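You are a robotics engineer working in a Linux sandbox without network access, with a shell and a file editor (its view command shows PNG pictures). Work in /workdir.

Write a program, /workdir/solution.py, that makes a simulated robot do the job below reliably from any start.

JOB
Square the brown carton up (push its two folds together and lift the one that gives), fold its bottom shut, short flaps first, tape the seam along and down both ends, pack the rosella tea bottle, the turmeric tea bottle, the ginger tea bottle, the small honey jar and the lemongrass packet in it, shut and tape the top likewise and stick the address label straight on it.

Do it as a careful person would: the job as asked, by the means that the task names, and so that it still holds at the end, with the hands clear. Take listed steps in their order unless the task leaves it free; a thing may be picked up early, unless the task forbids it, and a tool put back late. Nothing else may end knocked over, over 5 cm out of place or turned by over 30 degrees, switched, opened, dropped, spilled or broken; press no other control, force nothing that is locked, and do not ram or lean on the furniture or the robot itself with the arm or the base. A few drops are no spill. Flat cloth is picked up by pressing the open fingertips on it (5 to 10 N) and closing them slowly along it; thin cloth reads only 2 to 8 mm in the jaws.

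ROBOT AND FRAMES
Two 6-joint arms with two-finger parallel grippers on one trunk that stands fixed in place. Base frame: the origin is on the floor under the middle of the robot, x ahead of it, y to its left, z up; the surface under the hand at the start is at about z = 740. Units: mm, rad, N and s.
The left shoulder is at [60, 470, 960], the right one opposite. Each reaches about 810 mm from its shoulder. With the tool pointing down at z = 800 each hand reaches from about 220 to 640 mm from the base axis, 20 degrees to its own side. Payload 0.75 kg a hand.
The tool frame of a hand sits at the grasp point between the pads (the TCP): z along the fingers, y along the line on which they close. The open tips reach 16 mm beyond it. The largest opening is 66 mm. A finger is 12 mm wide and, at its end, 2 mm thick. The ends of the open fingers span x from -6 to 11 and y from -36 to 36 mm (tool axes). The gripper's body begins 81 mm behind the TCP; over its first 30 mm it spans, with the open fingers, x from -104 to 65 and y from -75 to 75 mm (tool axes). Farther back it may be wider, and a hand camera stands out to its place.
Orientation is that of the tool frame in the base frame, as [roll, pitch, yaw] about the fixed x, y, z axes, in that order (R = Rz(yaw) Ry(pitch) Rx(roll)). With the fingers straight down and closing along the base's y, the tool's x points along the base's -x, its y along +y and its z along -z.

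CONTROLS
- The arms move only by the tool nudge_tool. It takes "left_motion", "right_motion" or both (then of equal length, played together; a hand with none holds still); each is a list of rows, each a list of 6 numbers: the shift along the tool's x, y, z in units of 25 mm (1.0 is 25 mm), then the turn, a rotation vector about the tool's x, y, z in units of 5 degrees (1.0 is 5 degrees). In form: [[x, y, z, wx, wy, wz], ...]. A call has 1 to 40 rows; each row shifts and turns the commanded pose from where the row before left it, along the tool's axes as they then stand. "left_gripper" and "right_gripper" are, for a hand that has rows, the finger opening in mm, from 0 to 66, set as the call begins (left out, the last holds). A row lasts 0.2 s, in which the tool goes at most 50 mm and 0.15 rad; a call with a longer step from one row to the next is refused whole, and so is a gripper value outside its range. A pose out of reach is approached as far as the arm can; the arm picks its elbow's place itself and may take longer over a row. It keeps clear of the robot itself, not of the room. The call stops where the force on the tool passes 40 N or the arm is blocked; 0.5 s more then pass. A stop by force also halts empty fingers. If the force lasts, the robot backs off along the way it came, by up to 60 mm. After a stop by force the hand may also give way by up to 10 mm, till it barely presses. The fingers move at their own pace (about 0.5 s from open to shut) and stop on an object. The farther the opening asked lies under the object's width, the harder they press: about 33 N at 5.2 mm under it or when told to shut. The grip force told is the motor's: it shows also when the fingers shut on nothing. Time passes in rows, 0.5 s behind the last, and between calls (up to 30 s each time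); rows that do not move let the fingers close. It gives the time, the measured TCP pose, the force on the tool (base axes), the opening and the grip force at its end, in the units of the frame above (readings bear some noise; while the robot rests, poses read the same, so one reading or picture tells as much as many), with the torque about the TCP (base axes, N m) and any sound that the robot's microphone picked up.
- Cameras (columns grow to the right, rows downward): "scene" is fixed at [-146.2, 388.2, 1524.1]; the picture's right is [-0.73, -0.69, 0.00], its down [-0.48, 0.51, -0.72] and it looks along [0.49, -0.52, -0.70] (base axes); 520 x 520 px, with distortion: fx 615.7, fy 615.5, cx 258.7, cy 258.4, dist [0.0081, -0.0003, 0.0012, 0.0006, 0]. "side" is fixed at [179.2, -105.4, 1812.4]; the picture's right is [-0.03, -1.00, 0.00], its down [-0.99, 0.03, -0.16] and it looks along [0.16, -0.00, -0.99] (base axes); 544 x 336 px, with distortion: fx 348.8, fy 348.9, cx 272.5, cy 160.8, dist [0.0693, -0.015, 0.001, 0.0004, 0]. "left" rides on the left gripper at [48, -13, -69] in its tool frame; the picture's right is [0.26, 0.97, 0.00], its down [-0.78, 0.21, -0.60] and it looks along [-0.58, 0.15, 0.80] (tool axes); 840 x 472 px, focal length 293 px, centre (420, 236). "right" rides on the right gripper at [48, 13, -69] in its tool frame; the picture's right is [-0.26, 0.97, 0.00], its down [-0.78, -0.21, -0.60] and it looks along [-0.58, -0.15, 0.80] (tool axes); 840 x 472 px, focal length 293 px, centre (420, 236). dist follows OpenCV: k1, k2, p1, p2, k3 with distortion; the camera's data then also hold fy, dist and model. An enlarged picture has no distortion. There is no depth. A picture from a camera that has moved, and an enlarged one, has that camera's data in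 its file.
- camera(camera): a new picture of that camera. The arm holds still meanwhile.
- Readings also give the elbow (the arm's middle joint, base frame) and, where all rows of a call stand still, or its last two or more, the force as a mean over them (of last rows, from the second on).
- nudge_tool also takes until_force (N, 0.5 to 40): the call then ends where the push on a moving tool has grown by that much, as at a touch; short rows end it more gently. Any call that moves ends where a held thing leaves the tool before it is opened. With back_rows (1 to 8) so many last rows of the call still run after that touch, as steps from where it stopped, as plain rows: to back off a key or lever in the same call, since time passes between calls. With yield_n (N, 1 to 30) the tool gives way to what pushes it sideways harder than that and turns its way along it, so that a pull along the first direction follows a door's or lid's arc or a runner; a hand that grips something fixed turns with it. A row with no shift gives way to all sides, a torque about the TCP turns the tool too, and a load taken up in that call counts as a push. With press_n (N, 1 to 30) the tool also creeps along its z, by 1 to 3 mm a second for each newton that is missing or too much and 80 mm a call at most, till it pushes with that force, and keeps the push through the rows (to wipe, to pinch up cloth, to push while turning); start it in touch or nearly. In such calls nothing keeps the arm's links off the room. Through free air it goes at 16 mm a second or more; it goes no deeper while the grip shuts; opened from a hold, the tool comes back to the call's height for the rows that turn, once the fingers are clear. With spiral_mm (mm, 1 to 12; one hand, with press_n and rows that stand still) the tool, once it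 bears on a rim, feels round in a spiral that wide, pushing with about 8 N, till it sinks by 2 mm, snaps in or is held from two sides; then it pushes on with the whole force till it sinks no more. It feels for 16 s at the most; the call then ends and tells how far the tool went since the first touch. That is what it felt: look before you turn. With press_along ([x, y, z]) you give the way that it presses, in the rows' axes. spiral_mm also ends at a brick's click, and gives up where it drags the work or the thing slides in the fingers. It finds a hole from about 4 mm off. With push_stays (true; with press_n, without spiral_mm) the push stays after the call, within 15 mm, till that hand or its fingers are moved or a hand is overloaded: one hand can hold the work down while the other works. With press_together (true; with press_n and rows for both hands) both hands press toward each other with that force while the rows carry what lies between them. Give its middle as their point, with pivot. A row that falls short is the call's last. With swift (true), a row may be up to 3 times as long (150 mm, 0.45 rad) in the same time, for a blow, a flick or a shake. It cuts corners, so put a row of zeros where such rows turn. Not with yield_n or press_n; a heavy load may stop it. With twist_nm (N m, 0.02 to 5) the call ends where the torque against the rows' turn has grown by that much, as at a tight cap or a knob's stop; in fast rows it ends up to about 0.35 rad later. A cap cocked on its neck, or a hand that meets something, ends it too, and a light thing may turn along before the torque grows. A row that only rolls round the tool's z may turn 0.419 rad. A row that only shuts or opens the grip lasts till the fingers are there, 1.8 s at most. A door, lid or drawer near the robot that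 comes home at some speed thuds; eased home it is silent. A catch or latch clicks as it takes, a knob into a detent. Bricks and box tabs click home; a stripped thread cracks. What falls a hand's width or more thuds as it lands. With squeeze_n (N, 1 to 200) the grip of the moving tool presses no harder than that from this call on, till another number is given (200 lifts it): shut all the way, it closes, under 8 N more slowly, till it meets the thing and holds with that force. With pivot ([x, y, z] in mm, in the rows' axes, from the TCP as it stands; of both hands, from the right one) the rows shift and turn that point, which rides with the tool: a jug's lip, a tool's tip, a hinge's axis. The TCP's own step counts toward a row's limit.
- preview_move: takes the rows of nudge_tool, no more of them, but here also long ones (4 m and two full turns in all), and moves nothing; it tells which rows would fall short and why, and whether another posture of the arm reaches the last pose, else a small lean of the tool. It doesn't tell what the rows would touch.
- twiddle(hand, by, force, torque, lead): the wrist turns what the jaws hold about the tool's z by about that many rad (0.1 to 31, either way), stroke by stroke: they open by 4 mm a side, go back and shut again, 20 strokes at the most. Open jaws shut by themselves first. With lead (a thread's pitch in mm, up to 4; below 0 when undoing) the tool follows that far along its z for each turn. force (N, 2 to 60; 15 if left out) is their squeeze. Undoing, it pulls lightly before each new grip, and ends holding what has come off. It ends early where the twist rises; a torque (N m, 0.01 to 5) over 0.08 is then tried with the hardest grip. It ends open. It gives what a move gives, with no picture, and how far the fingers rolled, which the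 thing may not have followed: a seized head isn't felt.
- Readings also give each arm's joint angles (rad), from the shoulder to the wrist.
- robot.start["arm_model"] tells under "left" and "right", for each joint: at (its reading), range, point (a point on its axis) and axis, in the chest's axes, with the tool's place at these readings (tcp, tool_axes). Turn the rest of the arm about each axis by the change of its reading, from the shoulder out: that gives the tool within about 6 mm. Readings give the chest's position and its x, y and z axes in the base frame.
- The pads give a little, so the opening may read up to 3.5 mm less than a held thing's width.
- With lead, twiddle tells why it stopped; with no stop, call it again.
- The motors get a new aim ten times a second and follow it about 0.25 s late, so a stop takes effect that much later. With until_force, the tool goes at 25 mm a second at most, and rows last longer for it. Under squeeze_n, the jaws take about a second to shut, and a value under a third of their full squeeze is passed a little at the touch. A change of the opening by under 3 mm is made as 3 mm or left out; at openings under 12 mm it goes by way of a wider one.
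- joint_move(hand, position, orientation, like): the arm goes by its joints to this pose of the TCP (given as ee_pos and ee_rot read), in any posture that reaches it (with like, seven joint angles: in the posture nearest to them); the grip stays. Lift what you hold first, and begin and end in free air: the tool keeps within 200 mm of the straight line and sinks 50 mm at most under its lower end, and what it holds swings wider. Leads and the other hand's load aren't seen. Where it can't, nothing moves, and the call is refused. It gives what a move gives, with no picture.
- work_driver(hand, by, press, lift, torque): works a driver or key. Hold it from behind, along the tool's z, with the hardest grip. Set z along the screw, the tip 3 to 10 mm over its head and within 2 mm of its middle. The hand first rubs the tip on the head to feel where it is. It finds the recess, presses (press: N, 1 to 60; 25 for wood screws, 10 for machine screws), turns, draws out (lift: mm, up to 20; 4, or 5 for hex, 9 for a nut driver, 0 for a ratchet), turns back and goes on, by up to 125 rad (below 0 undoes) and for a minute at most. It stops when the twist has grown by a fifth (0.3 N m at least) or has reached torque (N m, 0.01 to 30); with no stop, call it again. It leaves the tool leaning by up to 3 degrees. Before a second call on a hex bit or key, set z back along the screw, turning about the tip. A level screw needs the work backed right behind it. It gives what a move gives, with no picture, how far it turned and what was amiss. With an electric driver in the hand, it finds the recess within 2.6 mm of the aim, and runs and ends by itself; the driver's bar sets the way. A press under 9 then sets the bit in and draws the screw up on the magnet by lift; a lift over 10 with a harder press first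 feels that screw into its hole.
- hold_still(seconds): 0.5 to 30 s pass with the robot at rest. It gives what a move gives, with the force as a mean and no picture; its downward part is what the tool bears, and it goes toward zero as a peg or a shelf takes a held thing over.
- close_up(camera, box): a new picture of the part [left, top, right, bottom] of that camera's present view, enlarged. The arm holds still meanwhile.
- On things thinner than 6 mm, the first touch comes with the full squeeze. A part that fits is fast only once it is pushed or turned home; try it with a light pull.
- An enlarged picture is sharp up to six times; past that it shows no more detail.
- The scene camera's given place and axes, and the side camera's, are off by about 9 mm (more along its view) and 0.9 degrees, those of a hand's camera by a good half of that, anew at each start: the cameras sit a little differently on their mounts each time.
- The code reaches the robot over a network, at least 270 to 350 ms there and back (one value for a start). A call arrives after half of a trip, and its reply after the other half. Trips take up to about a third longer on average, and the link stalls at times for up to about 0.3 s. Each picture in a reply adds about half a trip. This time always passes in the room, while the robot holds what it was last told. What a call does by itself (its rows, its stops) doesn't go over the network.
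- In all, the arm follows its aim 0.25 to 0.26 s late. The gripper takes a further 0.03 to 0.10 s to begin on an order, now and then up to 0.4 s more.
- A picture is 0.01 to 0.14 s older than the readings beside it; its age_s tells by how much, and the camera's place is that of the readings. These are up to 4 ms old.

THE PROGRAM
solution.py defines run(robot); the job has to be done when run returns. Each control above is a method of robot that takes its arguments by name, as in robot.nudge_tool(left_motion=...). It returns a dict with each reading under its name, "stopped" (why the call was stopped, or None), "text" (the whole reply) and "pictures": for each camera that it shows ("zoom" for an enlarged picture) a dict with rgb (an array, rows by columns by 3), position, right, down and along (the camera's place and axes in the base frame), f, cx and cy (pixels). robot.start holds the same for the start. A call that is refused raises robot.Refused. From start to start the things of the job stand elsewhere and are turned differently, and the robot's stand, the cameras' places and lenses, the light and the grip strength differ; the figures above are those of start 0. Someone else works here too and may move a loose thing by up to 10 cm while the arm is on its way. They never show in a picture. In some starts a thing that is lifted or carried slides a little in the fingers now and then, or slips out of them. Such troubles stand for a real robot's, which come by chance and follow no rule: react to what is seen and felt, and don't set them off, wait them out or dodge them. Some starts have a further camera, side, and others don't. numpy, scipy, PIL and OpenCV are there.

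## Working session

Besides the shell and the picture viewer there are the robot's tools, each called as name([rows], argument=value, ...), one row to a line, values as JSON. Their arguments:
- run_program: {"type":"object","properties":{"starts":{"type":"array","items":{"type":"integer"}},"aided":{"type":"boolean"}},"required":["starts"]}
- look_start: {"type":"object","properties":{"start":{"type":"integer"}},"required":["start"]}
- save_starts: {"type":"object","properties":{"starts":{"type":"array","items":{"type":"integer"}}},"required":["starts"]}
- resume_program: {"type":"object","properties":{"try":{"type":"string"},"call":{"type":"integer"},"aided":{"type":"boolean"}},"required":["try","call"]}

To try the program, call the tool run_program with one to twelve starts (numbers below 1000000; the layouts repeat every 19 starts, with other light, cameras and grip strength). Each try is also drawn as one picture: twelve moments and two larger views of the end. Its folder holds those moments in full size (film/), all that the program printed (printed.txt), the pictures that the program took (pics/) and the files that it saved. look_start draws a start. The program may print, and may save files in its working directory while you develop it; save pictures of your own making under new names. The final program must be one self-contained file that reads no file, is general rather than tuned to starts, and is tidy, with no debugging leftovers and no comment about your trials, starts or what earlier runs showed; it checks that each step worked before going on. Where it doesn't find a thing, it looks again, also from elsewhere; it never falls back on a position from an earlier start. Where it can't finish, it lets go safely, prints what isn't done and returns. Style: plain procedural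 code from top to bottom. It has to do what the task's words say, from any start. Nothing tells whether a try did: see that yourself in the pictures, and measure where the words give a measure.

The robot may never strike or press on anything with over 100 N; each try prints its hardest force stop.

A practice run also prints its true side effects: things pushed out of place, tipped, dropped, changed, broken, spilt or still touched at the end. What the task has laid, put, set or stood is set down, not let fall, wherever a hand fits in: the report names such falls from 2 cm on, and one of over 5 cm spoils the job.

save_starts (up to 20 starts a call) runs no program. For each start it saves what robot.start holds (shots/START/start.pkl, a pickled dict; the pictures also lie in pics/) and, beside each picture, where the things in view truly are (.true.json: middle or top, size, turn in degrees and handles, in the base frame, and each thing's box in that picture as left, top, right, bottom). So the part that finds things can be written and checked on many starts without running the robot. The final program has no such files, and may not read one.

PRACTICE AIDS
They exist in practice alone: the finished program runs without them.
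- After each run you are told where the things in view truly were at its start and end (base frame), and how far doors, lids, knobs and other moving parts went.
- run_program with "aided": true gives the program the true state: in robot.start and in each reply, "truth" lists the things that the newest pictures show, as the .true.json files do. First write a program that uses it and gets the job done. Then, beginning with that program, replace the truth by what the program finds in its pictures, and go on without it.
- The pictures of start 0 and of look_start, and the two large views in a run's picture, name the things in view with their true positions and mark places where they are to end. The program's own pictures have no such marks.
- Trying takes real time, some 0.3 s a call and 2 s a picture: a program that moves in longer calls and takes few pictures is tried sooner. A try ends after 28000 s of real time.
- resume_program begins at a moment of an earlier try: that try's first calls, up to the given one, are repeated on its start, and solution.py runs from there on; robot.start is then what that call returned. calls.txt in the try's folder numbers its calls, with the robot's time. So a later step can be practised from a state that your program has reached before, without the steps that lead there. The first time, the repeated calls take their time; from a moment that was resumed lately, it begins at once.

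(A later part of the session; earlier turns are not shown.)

```bash
cd /workdir/dev; cat lib.py room.py
```

```text
import math
import numpy as np
import cv2
from scipy.spatial.transform import Rotation as Rot

TABLE = 740.0
X, Y, Z = np.eye(3)
rad = math.radians
deg = math.degrees
G = {"cmd": {}, "aim": {}, "way": {}, "push": {}, "load": {"left": None, "right": None}, "now": None, "robot": None,
     "point": {"left": np.zeros(3), "right": np.zeros(3)},
     "wood": {}, "room": {}, "fixed": {}, "goods": {},
     "zero": {"left": np.zeros(6), "right": np.zeros(6)},
     "mount": {camera: np.zeros(6) for camera in ("left", "right", "scene", "side")}}
SHOULDER = {"left": np.array([60.0, 470.0, 960.0]), "right": np.array([60.0, -470.0, 960.0])}


class Trouble(Exception):
    pass


def unit(v):
    v = np.asarray(v, float)
    return v / np.linalg.norm(v)


def rotv(axis, angle):
    return Rot.from_rotvec(unit(axis) * angle).as_matrix()


def pose(p, R=None):
    T = np.eye(4)
    T[:3, 3] = p
    if R is not None:
        T[:3, :3] = R
    return T


def at(T, p):
    return np.asarray(p, float) @ T[:3, :3].T + T[:3, 3]


def raised(T, height):
    return shifted(T, Z * height)


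def inv(T):
    return pose(-T[:3, :3].T @ T[:3, 3], T[:3, :3].T)


def shifted(T, d):
    return pose(T[:3, 3] + np.asarray(d, float), T[:3, :3])


def axes(z, x):
    """Tool axes with the fingers along z and the camera's side toward x."""
    z = unit(z)
    x = unit(np.asarray(x, float) - np.dot(x, z) * z)
    return np.column_stack([x, np.cross(z, x), z])


def down(heading, lean=0.0):
    """Fingers down, the back of the hand toward heading, the tips leaning that way."""
    h = np.array([math.cos(heading), math.sin(heading), 0.0])
    return axes(-Z * math.cos(lean) + h * math.sin(lean), -h * math.cos(lean) - Z * math.sin(lean))


def blend(A, B, t):
    w = Rot.from_matrix(A[:3, :3].T @ B[:3, :3]).as_rotvec()
    return pose(A[:3, 3] + t * (B[:3, 3] - A[:3, 3]), A[:3, :3] @ Rot.from_rotvec(w * t).as_matrix())


def turn_between(A, B):
    return Rot.from_matrix(A[:3, :3].T @ B[:3, :3]).magnitude()


def Rx(a):
    c, s = math.cos(a), math.sin(a)
    return np.array([[1, 0, 0], [0, c, -s], [0, s, c]])


def Ry(a):
    c, s = math.cos(a), math.sin(a)
    return np.array([[c, 0, s], [0, 1, 0], [-s, 0, c]])


def Rz(a):
    c, s = math.cos(a), math.sin(a)
    return np.array([[c, -s, 0], [s, c, 0], [0, 0, 1]])


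UPPER, FORE, HAND, BEND = 305.9, 300.0, 199.7, 0.1974
LIMITS = np.array([[-3.054, 3.054], [-1.815, 1.221], [0.2, 3.106], [-3.054, 3.054], [-1.832, 2.199], [-3.054, 3.054]])
STIFFNESS = np.array([67.0, 200.0, 240.0, 80.0, 140.0, 10.0])
TOOL = np.array([[0, 0, 1], [0, 1, 0], [-1, 0, 0]], float)


def fk(hand, q):
    """Tool pose, elbow and wrist for the six joint angles."""
    s = -1 if hand == "left" else 1
    R = Rz(s * q[0])
    elbow = SHOULDER[hand] + R @ Ry(q[1] + BEND) @ Z * UPPER
    R = R @ Ry(q[1] + q[2] - math.pi / 2)
    wrist = elbow + R @ X * FORE
    R = R @ Rx(s * q[3]) @ Ry(q[4]) @ Rx(s * q[5])
    return pose(wrist + R @ X * HAND, R @ TOOL), elbow, wrist


def ik(hand, T, flip=False):
    """Joint angles (elbow up) for a tool pose, or None where the wrist cannot get there."""
    s = -1 if hand == "left" else 1
    w = T[:3, 3] - T[:3, 2] * HAND - SHOULDER[hand]
    d = np.linalg.norm(w)
    if not 60 < d < UPPER + FORE:
        return None
    heading = math.atan2(w[1], w[0])
    up = math.atan2(math.hypot(w[0], w[1]), w[2]) - math.acos((UPPER ** 2 + d * d - FORE ** 2) / (2 * UPPER * d))
    q1 = up - BEND
    q2 = math.pi - math.acos((UPPER ** 2 + FORE ** 2 - d * d) / (2 * UPPER * FORE)) + BEND
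    M = (Rz(heading) @ Ry(q1 + q2 - math.pi / 2)).T @ T[:3, :3] @ TOOL.T
    k = -1 if flip else 1
    q4 = k * math.acos(np.clip(M[0, 0], -1, 1))
    q3 = math.atan2(k * M[1, 0], -k * M[2, 0])
    q5 = math.atan2(k * M[0, 1], k * M[0, 2])
    return np.array([s * heading, q1, q2, s * q3, q4, s * q5])


def within(q, margin):
    return (q > LIMITS[:, 0] + margin).all() and (q < LIMITS[:, 1] - margin).all()


def follow(hand, poses, q, margin=0.02):
    """The joints along a path from q on, or None if it leaves their range or makes the wrist jump."""
    out = []
    for T in poses:
        options = [a for a in (ik(hand, T), ik(hand, T, True)) if a is not None]
        if not options:
            return None
        new = min(options, key=lambda a: np.abs(a - q).sum())
        if np.abs(new - q).max() > 1.2 or not within(new - G["zero"][hand], margin):
            G["why"] = (len(out), q.round(2).tolist(), new.round(2).tolist())
            return None
        q = new
        out.append(q)
    return np.array(out)


def read_joints(hand):
    return np.delete(np.array(G["now"][hand + "_joint angles"]), 2)


def read_tool(hand):
    now = G["now"]
    return pose(now[hand + "_ee_pos"], Rot.from_euler("xyz", now[hand + "_ee_rot"]).as_matrix())


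def joints(hand):
    return read_joints(hand) + G["zero"][hand]


def tool(hand):
    """Where the tool truly is: its reading, corrected by the joints' zeros."""
    return fk(hand, joints(hand))[0] @ inv(fk(hand, read_joints(hand))[0]) @ read_tool(hand)


def force(hand):
    return np.array(G["now"][hand + "_contact_force"])


def gap(hand):
    return G["now"][hand + "_finger_gap"]


def call(name, **args):
    try:
        reply = getattr(G["robot"], name)(**args)
    except G["robot"].Refused as why:
        raise Trouble(f"a call was refused ({why})")
    if "left_ee_pos" in reply:
        G["now"] = reply
    G["last"] = reply
    return reply


def jacobian(hand, q, point=(0, 0, 0)):
    """How a point that rides with the tool shifts (mm) and turns for each joint's turn."""
    T = fk(hand, q)[0]
    moved = [fk(hand, q + 1e-5 * e)[0] for e in np.eye(6)]
    return np.array([np.r_[at(M, point) - at(T, point), Rot.from_matrix(M[:3, :3] @ T[:3, :3].T).as_rotvec()] for M in moved]).T / 1e-5


def lag(hand, q, way):
    """How far the joints rest off their command, by sag and friction, after turning that way (-1 to 1)."""
    T, elbow, wrist = fk(hand, q)
    turn = q[0] * (-1 if hand == "left" else 1)
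    e, w, t = ((p - SHOULDER[hand]) @ [math.cos(turn), math.sin(turn), 0] for p in (elbow, wrist, T[:3, 3]))
    upper, fore = (0.5 * e + w + 0.3 * t) / 1.8, (w + 0.4 * t) / 1.4 - e
    sag = np.array([0, 52e-6 * upper, 24e-6 * fore, 0, 0, 0])
    friction = np.array([0.0025, 38e-6 * abs(upper), 24e-6 * abs(fore), 0.002, 0.0035, 0.001])
    return sag - friction * way


def give(hand, q, push):
    """The joints' lead that makes the tool push with that force (N), its load's weight borne."""
    torque = jacobian(hand, q, G["point"][hand])[:3].T @ push if np.any(push) else np.zeros(6)
    if G["load"][hand]:
        weight, point = G["load"][hand]
        torque += jacobian(hand, q, point)[2] * weight
    return torque / 1000 / STIFFNESS


def count(a, b, step, turn):
    return max(1, math.ceil(np.linalg.norm(b[:3, 3] - a[:3, 3]) / step), math.ceil(turn_between(a, b) / turn))


def rows(start, poses):
    out = []
    for T in poses:
        D = inv(start) @ T
        out.append([float(v) for v in np.r_[D[:3, 3] / 25, Rot.from_matrix(D[:3, :3]).as_rotvec() / rad(5)]])
        start = T
    return out


def per_hand(value, hand, default=None):
    return value.get(hand, default) if isinstance(value, dict) else default if value is None else value


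def move(left=None, right=None, step=25.0, turn=0.11, grip=None, push=None, rest=0, **options):
    """Straight moves through the given poses; two hands' lists are played side by side.

    The commands lead the poses by the joints' sag and friction and by what the push at the end takes."""
    goals = {h: g if isinstance(g, list) else [g] for h, g in (("left", left), ("right", right)) if g is not None}
    poses = {h: [G["aim"][h]] for h in goals}
    for i in range(max(len(g) for g in goals.values())):
        ends = {h: (poses[h][-1], g[min(i, len(g) - 1)]) for h, g in goals.items()}
        n = max(count(a, b, step, turn) for a, b in ends.values())
        for h, (a, b) in ends.items():
            poses[h] += [blend(a, b, (k + 1) / n) for k in range(n)]
    plan = {}
    for h in goals:
        qs = follow(h, poses[h] + [poses[h][-1]] * rest, joints(h))
        if qs is None:
            raise Trouble(f"the {h} hand cannot reach {np.round(poses[h][-1][:3, 3])}")
        way, before, after = G["way"][h], G["push"][h], np.array(per_hand(push, h, np.zeros(3)), float)
        plan[h] = []
        for k in range(1, len(qs)):
            way = np.clip(way + (qs[k] - qs[k - 1]) / 0.001, -1, 1)
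            now = before + (after - before) * min(1, k / min(3, len(qs) - 1))
            q = qs[k] - lag(h, qs[k], way) + give(h, qs[k], now) - G["zero"][h]
            plan[h].append((fk(h, q)[0], fk(h, qs[k])[0], way, now))
    for i in range(0, len(plan[h]), 40):
        args = dict(options)
        for h in plan:
            args[h + "_motion"] = rows(G["cmd"][h], [p[0] for p in plan[h][i:i + 40]])
            if per_hand(grip, h) is not None:
                args[h + "_gripper"] = float(per_hand(grip, h))
        reply = call("nudge_tool", **args)
        stopped = reply["stopped"] or next((k for k in reply if "out of reach" in k), None)
        if stopped:
            forget()
            raise Trouble(f"a move was stopped ({stopped})")
        for h in plan:
            G["cmd"][h], G["aim"][h], G["way"][h], G["push"][h] = plan[h][i:i + 40][-1]


def forget():
    """After a stop the commands are those under which the hands rest where they are."""
    for h in SHOULDER:
        q, still = joints(h), np.zeros(6)
        G["cmd"][h] = fk(h, q - lag(h, q, still) + give(h, q, np.zeros(3)) - G["zero"][h])[0]
        G["aim"][h], G["way"][h], G["push"][h] = tool(h), still, np.zeros(3)


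def mv(hand, goal, **options):
    move(**{hand: goal}, **options)


def rel(hand, shift, **options):
    mv(hand, shifted(G["aim"][hand], shift), **options)


def between(hand, A, B, n=10):
    """Poses from A to B with the joints turning evenly."""
    a, b = ik(hand, A), ik(hand, B)
    return [A, B] if a is None or b is None else [fk(hand, q)[0] for q in np.linspace(a, b, n + 1)]


def settle(hand, T, mask=(1, 1, 1), tolerance=1.0):
    """Go to a pose and correct the aim by the readings; returns the aim's offset."""
    offset = np.zeros(3)
    for _ in range(3):
        mv(hand, shifted(T, offset), step=6)
        miss = (T[:3, 3] - tool(hand)[:3, 3]) * mask
        if np.abs(miss).max() < tolerance:
            break
        offset += miss
    return offset


def swing(hand, goal):
    """Turn the joints to these angles; this also ties the arm's command to a known pose."""
    way = np.clip((goal - joints(hand)) / 0.005, -1, 1)
    q = goal - lag(hand, goal, way) + give(hand, goal, np.zeros(3)) - G["zero"][hand]
    T, C = fk(hand, goal)[0], fk(hand, q)[0]
    reply = call("joint_move", hand=hand, position=[float(v) for v in C[:3, 3]],
                 orientation=[float(v) for v in Rot.from_matrix(C[:3, :3]).as_euler("xyz")],
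                 like=[float(v) for v in np.insert(q, 2, 0)])
    if reply["stopped"]:
        forget()
        raise Trouble(f"a move was stopped ({reply['stopped']})")
    G["cmd"][hand], G["aim"][hand], G["way"][hand], G["push"][hand] = C, T, way, np.zeros(3)


def begin(robot):
    G["robot"] = robot
    G["now"] = G["last"] = robot.start
    if "left_ee_pos" not in robot.start:
        call("hold_still", seconds=0.5)
    forget()


REST = {"left": pose([360, 430, 1000], down(rad(-80), rad(20))), "right": pose([360, -440, 1080], down(rad(80), rad(20)))}


def solid(T, xs, ys, zs, radius=0):
    """A box in a frame, grown by a radius."""
    low, high = np.array([xs, ys, zs], float).T
    return inv(T @ pose((low + high) / 2)), (high - low) / 2, radius


def furnish(near, far):
    """The table, the board behind it and the robot's own stand as obstacles."""
    world, wide = np.eye(4), (-2000, 2000)
    G["room"]["table"] = [solid(world, (near, 2000), wide, (0, TABLE))]
    G["room"]["board"] = [solid(pose([far, 0, TABLE], Ry(rad(12))), (0, 300), (-480, 120), (0, 420))]
    G["room"]["stand"] = [solid(world, (-500, 172), wide, (0, 834))] + [solid(pose(p), (0, 0), (0, 0), (-130, -20), 88) for p in SHOULDER.values()]


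def hand_balls(hand, opening):
    """Balls (x, y, z, radius) in the tool's axes that cover a hand and its wrist."""
    balls = [(51, -13 if hand == "left" else 13, -82, 18), (30, 0, -98, 14), (-58, 0, -118, 29), (-88, 0, -118, 29),
             (0, 0, -130, 42), (0, 0, -165, 42), (0, 0, -200, 47)]
    balls += [(x, y, -88, 15) for x in (-12, 12) for y in np.linspace(-62, 62, 7)]
    for z in (13, 5, -6, -20, -38, -60):
        r = 0.2 * (16 - z) + 1.5
        wide = 6 + 0.34 * (16 - z) - r
        balls += [(x, side * (opening / 2 + r - 1), z, r) for side in (-1, 1) for x in (-wide, wide)]
    return np.array(balls, float)


def carried(T, balls):
    return np.c_[at(T, balls[:, :3]), balls[:, 3]]


def arm_balls(hand, q, opening):
    T, elbow, wrist = fk(hand, q)
    forearm = np.c_[np.linspace(wrist, elbow, 7)[1:], np.full(6, 42)]
    return np.vstack([carried(T, hand_balls(hand, opening)), forearm])


def distance(balls, solids):
    """The least gap between balls and solids."""
    if not solids:
        return 1000.0
    frames, halves, radii = (np.array(column) for column in zip(*solids))
    d = np.abs(balls[:, :3] @ frames[:, :3, :3].transpose(0, 2, 1) + frames[:, None, :3, 3]) - halves[:, None]
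    return float((np.linalg.norm(np.maximum(d, 0), axis=2) + np.minimum(d.max(2), 0) - radii[:, None] - balls[:, 3]).min())


def obstacles(*without):
    return [s for name, solids in G["room"].items() if not name.startswith(without) for s in solids]


def posture(hand, T, flip=False):
    """Joint angles for a pose that lies well within the arm's reach, else None."""
    q = ik(hand, T, flip)
    if q is None or np.linalg.norm(at(T, [0, 0, -HAND]) - SHOULDER[hand]) > 599 or abs(q[4]) < 0.15:
        return None
    return q if within(q - G["zero"][hand], 0.06) else None


def room_for(hand, poses, opening, solids, load=None):
    """The least gap that the arm and its load keep at these poses; -1000 if one is out of reach."""
    postures = [posture(hand, T) for T in poses]
    if any(q is None for q in postures) or (len(poses) > 1 and np.abs(np.diff(postures, axis=0)).max() > 2.5):
        return -1000.0
    balls = [arm_balls(hand, q, opening) for q in postures] + ([] if load is None else [carried(T, load) for T in poses])
    return distance(np.vstack(balls), solids)


def route(hand, start, goal):
    """Joint angles at which to stop on a free way to the goal."""
    other = "left" if hand == "right" else "right"
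    solids, others = obstacles(), arm_balls(other, joints(other), gap(other))

    def room(q):
        balls = arm_balls(hand, q, gap(hand))
        apart = np.linalg.norm(balls[:, None, :3] - others[:, :3], axis=2) - balls[:, 3:] - others[:, 3]
        return min(distance(balls, solids), apart.min() - 25)

    ends = [(fk(hand, q)[0][:3, 3], room(q)) for q in (start, goal)]

    def free(q):
        need = min(25, *(gap_ + 0.15 * np.linalg.norm(fk(hand, q)[0][:3, 3] - p) for p, gap_ in ends)) - 4
        return within(q - G["zero"][hand], 0.01) and room(q) > need

    chance = np.random.default_rng(0)
    for spread in np.linspace(0, 0.7, 1500):
        vias = [start + (goal - start) * t + chance.normal(0, spread, 6) for t in (0.25, 0.75)] if spread else []
        legs = list(zip([start] + vias, vias + [goal]))
        if all(free(q) and q[2] > 0.45 for q in vias) and all(
                free(q) for a, b in legs for q in np.linspace(a, b, 3 + int(np.abs(b - a).max() / 0.05))[1:-1]):
            return [q for a, b in legs for q in np.linspace(a, b, 2 + int((np.abs(b - a) * [1, 1, 1, 0.8, 1, 0.3]).max() / 0.9))[1:]]
    raise Trouble(f"the {hand} hand finds no free way")


def set_grip(hand, opening, **options):
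    return rel(hand, [0, 0, 0], grip=opening, rest=3, **options)


def go(hand, T, opening=None, flip=False):
    """Take an empty hand to a pose by a free way, its fingers set first."""
    if opening is not None and abs(gap(hand) - opening) > 2:
        set_grip(hand, opening, squeeze_n=200)
    goal = ik(hand, T, flip)
    if goal is None:
        raise Trouble(f"the {hand} hand cannot reach {np.round(T[:3, 3])}")
    for q in route(hand, joints(hand), goal):
        swing(hand, q)


def rest(*hands):
    for hand in hands or SHOULDER:
        if np.abs(G["aim"][hand] - REST[hand]).max() > 0.01:
            go(hand, REST[hand], 66)


def withdraw(*hands):
    """Back the hands out along their fingers and upward, as far as they can."""
    for hand in hands:
        back = -G["aim"][hand][:3, 2]
        for shift in (40 * back + 30 * Z, 40 * back, 20 * back):
            if ik(hand, shifted(G["aim"][hand], shift)) is not None:
                rel(hand, shift, step=10)
                break


def tip_at(point, R, end=(4, 0, 16)):
    """The pose with the fingers' ends at a point."""
    return pose(np.asarray(point, float) - R @ end, R)


def bearing(hand, point):
    return math.atan2(point[1] - SHOULDER[hand][1], point[0] - SHOULDER[hand][0])
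```

```bash
cd /workdir/dev; cat s3.py s4.py
```

```text
SIDES = {"left": 1, "right": -1}


def edge_on(out, lean, camera):
    """A hand that leans toward out, with its closing line in that plane and its camera on the given side."""
    return axes(-Z * math.cos(rad(lean)) - out * math.sin(rad(lean)), camera)


def on_flap(B, out, fold, reach, R, clear, end=(2, 0, 15), along=0):
    """The pose with a fingertip off a flap's outer face (clear below 0: off its inner), and the way it pushes the flap."""
    c, s = math.cos(rad(fold)), math.sin(rad(fold))
    hinge, face = out * 76.8 if out[0] else out * 111.5 - Z * 3.5, out * c + Z * s
    point = hinge + reach * (Z * c - out * s) + clear * face + along * np.cross(Z, out)
    return B @ tip_at(point, R, end), -np.sign(clear) * B[:3, :3] @ face


def work_flaps(fingers, folds_, push=0, clear=2):
    """Take both hands along their flaps through these folds; fingers(hand, fold, clear) gives their poses."""
    ways = {hand: [fingers(hand, fold, clear) for fold in folds_] for hand in SIDES}
    move(*[[T for T, _ in way] for way in ways.values()], push={hand: way[-1][1] * push for hand, way in ways.items()}, step=6 + 6 * (clear > 9))
    behind = [(way[-1][0] - tool(hand))[:3, 3] @ way[-1][1] for hand, way in ways.items()]
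    st(f"fold {folds_[-1]} behind {np.round(behind)}"); cs()  #D
    if push and max(behind) > 25:
        work_flaps(fingers, [folds_[-1] / 2, 0], clear=6)
        raise Trouble("a flap does not give")


def fold_short_flaps():
    """Bend both short flaps in past level; they spring back part of the way."""
    B = G["carton"]["B"]

    def fingers(hand, fold, clear):
        side, stages = SIDES[hand], (20, 90, 130, 145)
        lean = np.interp(fold, stages, (23 + 8 * side, 20, 12, 4))
        tilt = 27 if hand == "left" else np.interp(fold, stages, (-3, 5, 12, 13))
        R = Ry(rad(tilt)) @ edge_on(side * Y, lean, X)
        return on_flap(B, side * Y, fold, np.interp(fold, stages, (52, 52, 50, 44)), R, clear, along=32 * side)

    for hand in SIDES:
        go(hand, raised(fingers(hand, 0, 32)[0], 50), 0)
    work_flaps(fingers, [0], clear=27)
    work_flaps(fingers, [0], clear=6)
    for folds_, push in (([10, 20], 2), ([30, 45], 4), ([60, 75, 90], 4), ([110, 125], 4), ([110, 95, 80, 60], 0)):
        work_flaps(fingers, folds_, push)
    move(*[shifted(G["aim"][hand], B[:3, 1] * 30 * side + [0, 40 * side, 60]) for hand, side in SIDES.items()])
    place_carton(flaps=[*G["carton"]["flaps"][:2], 72, 72])


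def crease(side, peak):
    """Pinch a folded short flap toward its wall, to the peak angle, and ease it off again."""
    B, slant = G["carton"]["B"], rad(180 - peak)
    least = max(12.5, 3 + (1.75 + 38 * math.sin(slant)) / math.cos(slant))
    openings = np.linspace(48, least, max(2, int((48 - least) / 7) + 1))

    def over_wall(opening, z):
        return B @ tip_at([30, side * (114.5 - opening / 2), z], down(0, rad(20)), (2, 0, 15))

    go("right", over_wall(48, 100), 48)
    offset = settle("right", over_wall(48, 50), (1, 1, 0), 1.5)
    mv("right", shifted(over_wall(48, -41), offset), push=[0, 0, -3], step=5)
    for opening in [*openings[1:], *openings[-2::-1]]:
        mv("right", shifted(over_wall(opening, -41), offset), push=[0, 0, -3], grip=opening, rest=2)
        st(f"crease {opening:.0f}", ["right"]); spy()  #D
    mv("right", shifted(over_wall(48, 20), offset), step=3)
    mv("right", over_wall(48, 100))


def level_short_flaps():
    """Crease the short flaps ever more sharply till they stay level, for the long ones jam on them otherwise."""
    peaks = np.array([135.0, 135.0])
    for _ in range(5):
        look_at_carton(10, 30)
        folded = np.array(G["carton"]["flaps"][2:])
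        slack = (folded < 87) & (peaks < 171)
        if not slack.any():
            return
        peaks[slack] = np.minimum(peaks + (92 - folded) / 0.75, 171)[slack]
        note("peaks", peaks)  #D
        for side, peak in zip(np.array([1, -1])[slack], peaks[slack]):
            crease(side, peak)
        place_carton(flaps=[*G["carton"]["flaps"][:2], *np.where(slack, 90, folded)])


def fold_long_flaps():
    """Bend both long flaps down; they spring back half way."""
    B, spread = G["carton"]["B"], 75 * math.sin(rad(max(0, -min(G["carton"]["flaps"][:2]))))

    def fingers(hand, fold, clear):
        return on_flap(B, SIDES[hand] * X, fold, 52, B[:3, :3].T @ down(bearing(hand, B[:3, 3]), rad(40)), clear)

    for hand in SIDES:
        go(hand, raised(fingers(hand, 0, 37 + spread)[0], 55), 0)
    work_flaps(fingers, [0], clear=32 + spread)
    work_flaps(fingers, [0], 2 * (spread > 10), clear=6)
    for folds_, push in (([10, 20], 3), ([32], 4), ([45], 4), ([60, 75], 4), ([90], 6), ([75, 60, 45], 0)):
        work_flaps(fingers, folds_, push)
    move(*[shifted(G["aim"][hand], B[:3, 0] * 30 * side + Z * 50) for hand, side in SIDES.items()])
    place_carton(flaps=[47, 47, 90, 90])


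def fold_flaps():
    """Fold the short flaps and then the long ones."""
    for _ in range(4):
        try:
            if min(G["carton"]["flaps"][2:]) < 55:
                fold_short_flaps()
                rest("left")
            if max(G["carton"]["flaps"][:2]) < 25:
                level_short_flaps()
            fold_long_flaps()
            rest("left")
            look_at_carton(15, 25)
            if min(G["carton"]["flaps"][:2]) > 33:
                return
        except Trouble as why:
            note("TROUBLE", why)  #D
            withdraw(*SIDES)
            rest()
            look_at_carton(25, 50)
    raise Trouble("the flaps do not stay folded")


def spread_flaps(peak):
    """Bend both long flaps outward, each with one finger of an open hand."""
    B = G["carton"]["B"]

    def fingers(hand, fold, clear):
        side = SIDES[hand]
        R = Rx(rad(-30)) @ edge_on(X, 24, Y) if hand == "left" else edge_on(-X, 10, Y)
        return on_flap(B, side * X, -fold, 55, R, -clear, (2, -33 * np.sign(side * R[0, 1]), 15), 10 * side)

    for hand in ("right", "left"):
        go(hand, raised(fingers(hand, 0, 27)[0], 50), 66)
    work_flaps(fingers, [0], clear=27)
    work_flaps(fingers, [0], clear=9)
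    for folds_, push in (([10, 20], 3), ([30, 45], 4), ([60, peak], 4), ([55, 35], 0)):
        work_flaps(fingers, [min(fold, peak) for fold in folds_], push)
    move(*[raised(fingers(hand, 20, 12)[0], 60) for hand in SIDES])
    place_carton(flaps=[45 - peak, 45 - peak, *G["carton"]["flaps"][2:]])


NOSE, ROLLER, HANDLE = np.array([153.5, -17, -29]), np.array([141.5, -50.5, 0]), np.array([-64, -17, -4])
SWIVEL = 40
GUN_STAND = pose([375, -490, TABLE + 29], Rz(rad(12)))


def on_gun(K, rise=0, turn=math.pi):
    """The hand's pose on the gun that lay in frame K and is raised about its nose; at first it swivels in the jaws."""
    return K @ pose(NOSE + Ry(rad(rise)) @ (HANDLE - NOSE), Ry(rad(max(0, rise - SWIVEL))) @ down(turn))


def over_seam(B, y, z, pitch, x=0):
    """The hand's pose that brings the gun's roller to a point of the rim's frame."""
    return B @ pose([x, y, z], Rx(-rad(pitch)) @ np.column_stack([-Z, -Y, -X])) @ pose(-ROLLER) @ G["in gun"]


def bear_gun(D):
    """Note the hand's pose in the frame of the gun that it carries."""
    G["in gun"], G["point"]["right"], G["load"]["right"] = D, at(inv(D), ROLLER), (4.5, at(inv(D), [20, 0, 0]))


def slide_path(K, goal, turn):
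    return [on_gun(blend(K, goal, t), 2, turn) for t in np.linspace(0, 1, 9)]


def hoist_path():
    """From the reared gun to the gun that hangs beside the carton, the long way round, which unwinds the wrist."""
    B = G["carton"]["B"]
    first, last = raised(on_gun(GUN_STAND, 64), 30), over_seam(B, -175, 0, 0, -260)
    turn = math.pi + heading_of(B) - heading_of(GUN_STAND)
    return [pose(blend(first, last, t)[:3, 3], Rz(turn * t) @ on_gun(GUN_STAND, 64 + 26 * t)[:3, :3]) for t in np.linspace(0, 1, 9)]


def grip_gun(turn):
    """Close on the lying gun's handle after a last look at it."""
    K = G["gun"]
    go("right", raised(on_gun(K, 0, turn), 75), 60)
    views = [picture("right")] + [close_view(camera, K[:3, 3], 200) for camera in G["fixed"]]
    keep("hover", views)  #D
    offset = settle("right", raised(on_gun(K, 0, turn), 45), (1, 1, 0), 1.5)
    mv("right", shifted(on_gun(K, 0, turn), offset), step=6)
    rel("right", [0, 0, 0], grip=0, rest=5, squeeze_n=200)
    st("gun gripped", ["right"])  #D
    if abs(gap("right") - 22) > 5:
        leave_gun()
        raise Trouble("the tape gun is not in the jaws")


def leave_gun():
    set_grip("right", 60)
    rel("right", [0, 0, 80], step=12)


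def gauge_gun():
    """Measure how the gun hangs in the jaws."""
    K = tool("right") @ inv(G["in gun"])
    views = views_of(K[:3, 3], 200)
    keep("gauge", views)  #D

    def hanging(x):
        return K @ pose(HANDLE + [x[1], 0, x[2]], Ry(rad(x[0])) @ Rz(rad(x[3]))) @ pose(-HANDLE)

    x, score = fit(views, lambda x: [at(hanging(x), part) for part in GUN], (10, 10, 6, 4), dark=True)
    note("gauge", x, round(score, 2)); audit_gun(hanging(x))  #D
    if abs(gap("right") - 22) > 5 or score < 0.4:
        raise Trouble("the tape gun does not hang right in the jaws")
    bear_gun(inv(hanging(x)) @ tool("right"))


def take_gun():
    """Slide the gun to where the arm can swing it, rear it up and lift it."""
    G["gun home"] = G["gun"]
    if room_for("right", slide_path(G["gun"], GUN_STAND, math.pi), 22, []) < 0:
        grip_gun(0)
        mv("right", slide_path(G["gun"], GUN_STAND, 0) + [on_gun(GUN_STAND, 0, 0)], step=8, turn=0.05)
        leave_gun()
        G["gun"] = GUN_STAND
    grip_gun(math.pi)
    mv("right", slide_path(G["gun"], GUN_STAND, math.pi), step=8, turn=0.05)
    mv("right", [on_gun(GUN_STAND, rise) for rise in (10, 20, 30, 40, 50, 62)], step=12)
    bear_gun(pose(HANDLE, Ry(-rad(SWIVEL)) @ down(math.pi)))
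    del G["room"]["gun"]
    mv("right", hoist_path(), step=18)
    gauge_gun()


def put_gun_back():
    """Stand the gun on its nose, lay it down and slide it to where it lay."""
    home = G["gun home"]
    mv("right", hoist_path()[::-1], step=18)
    mv("right", on_gun(GUN_STAND, 62), step=5)
    G["load"]["right"], G["point"]["right"] = None, np.zeros(3)
    mv("right", [on_gun(GUN_STAND, rise) for rise in (50, 40, 30, 20, 10, 2)], step=10)
    while room_for("right", slide_path(GUN_STAND, home, math.pi), 22, []) < 0:
        home = pose(home[:3, 3], blend(home, GUN_STAND, 0.1)[:3, :3])
    mv("right", slide_path(GUN_STAND, home, math.pi) + [on_gun(home)], step=8, turn=0.05)
    leave_gun()
    G["gun"] = sought(find_gun, "tape gun", [picture("right")] + views_of(home[:3, 3], 250, ()))


def astride(z):
    """The left hand, open, with a fingertip on each long flap."""
    return G["carton"]["B"] @ tip_at([0, 30, z], down(rad(-102), rad(50)))


def beside_seam(z):
    return G["carton"]["B"] @ tip_at([52, -10, z], down(rad(-160), rad(42)))


def hold_shut(hand_at, opening, heights):
    """Press the left hand's fingertips down on the long flaps."""
    for z, push in heights:
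        mv("left", hand_at(z), push=[0, 0, -push], grip=opening, step=10 if z > 25 else 5, rest=2 * (z < 5))
    st("hold", ["left"]); cs()  #D
    if (tool("left") - hand_at(0))[2, 3] > 14:
        raise Trouble("the flaps cannot be pressed shut")


def roll(stations, push=(0, 0), step=6, **options):
    """Roll the gun through stations (y, z, pitch) while the left hand holds the carton against it; returns where the roller is."""
    B = G["carton"]["B"]
    f = B[:3, :3] @ [0, *push]
    move(G["aim"]["left"], [over_seam(B, *s) for s in stations], step, push={"right": f, "left": [-0.7 * f[0], -0.7 * f[1], -14]}, **options)
    note("roll", stations[-1], at(inv(B) @ tool("right"), G["point"]["right"]), G["now"].get("heard") or ""); audit_gun()  #D
    return at(inv(B) @ tool("right"), G["point"]["right"])


def lay_tape():
    """One strip up the far end, along the seam and down the near end, where the blade cuts it."""
    B = G["carton"]["B"]
    go("left", astride(80), 66)
    hold_shut(astride, 66, ((60, 0), (40, 2), (20, 8), (4, 13), (2, 16)))
    mv("right", [over_seam(B, -152, -30, -5, -110), over_seam(B, -148, -58, -5)], step=18)
    roll([(-135, -58, -5), (-125, -58, -5)], step=4)
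    wall = roll([(-125, -58, -5)], (6, 0), rest=3)[1]
    roll([(-125, -4, -5)], (6, 0), 5)
    roll([(-121, 8, -4)], (6, -1), 2)
    for station in ((-114, 11, -2), (-107, 13, -2), (-100, 15, -2), (-95, 18, -2)):
        y = roll([station], (4.5, -4), 2)[1]
        if y > wall + 24:
            break
    roll([(y + 5, 13, 0)], (0.5, -8), 8)
    roll([(-50, 13, 0)], (0.5, -8))
    rel("left", [0, 0, 0], rest=2)
    rel("left", [0, 20, 35], step=10)
    hold_shut(beside_seam, 0, ((30, 0), (2, 0), (2, 12)))
    top = roll([(10, 13, 0)], (0.5, -8))[2]
    roll([(50, 13, 25), (90, 13, 52)], (0.5, -7), turn=0.05)
    for y in (112, 120, 126, 132):
        if roll([(y, 13, 52)], (0, -7), 3)[2] < top - 5:
            break
    roll([(137, -6, 54), (137, -17, 54), (128, -17, 54)], step=4)
    roll([(128, -15, 56)], (-6, 0), rest=2)
    roll([(128, -55, 56)], (-6, 0), 5)
    roll([(128, -55, 44)], (-6, 0), turn=0.03)
    roll([(128, -55, 36)], (-5, 0), turn=0.03)
    roll([(150, -55, 36)])
    mv("right", [over_seam(B, 150, 60, 25), over_seam(B, -60, 80, 0, -220), over_seam(B, -175, 0, 0, -260)])
    rel("left", [0, 0, 0], rest=2)
    rel("left", [0, 30, 60], step=10)
    place_carton(flaps=[90, 90, 90, 90])
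    rest("left")
```

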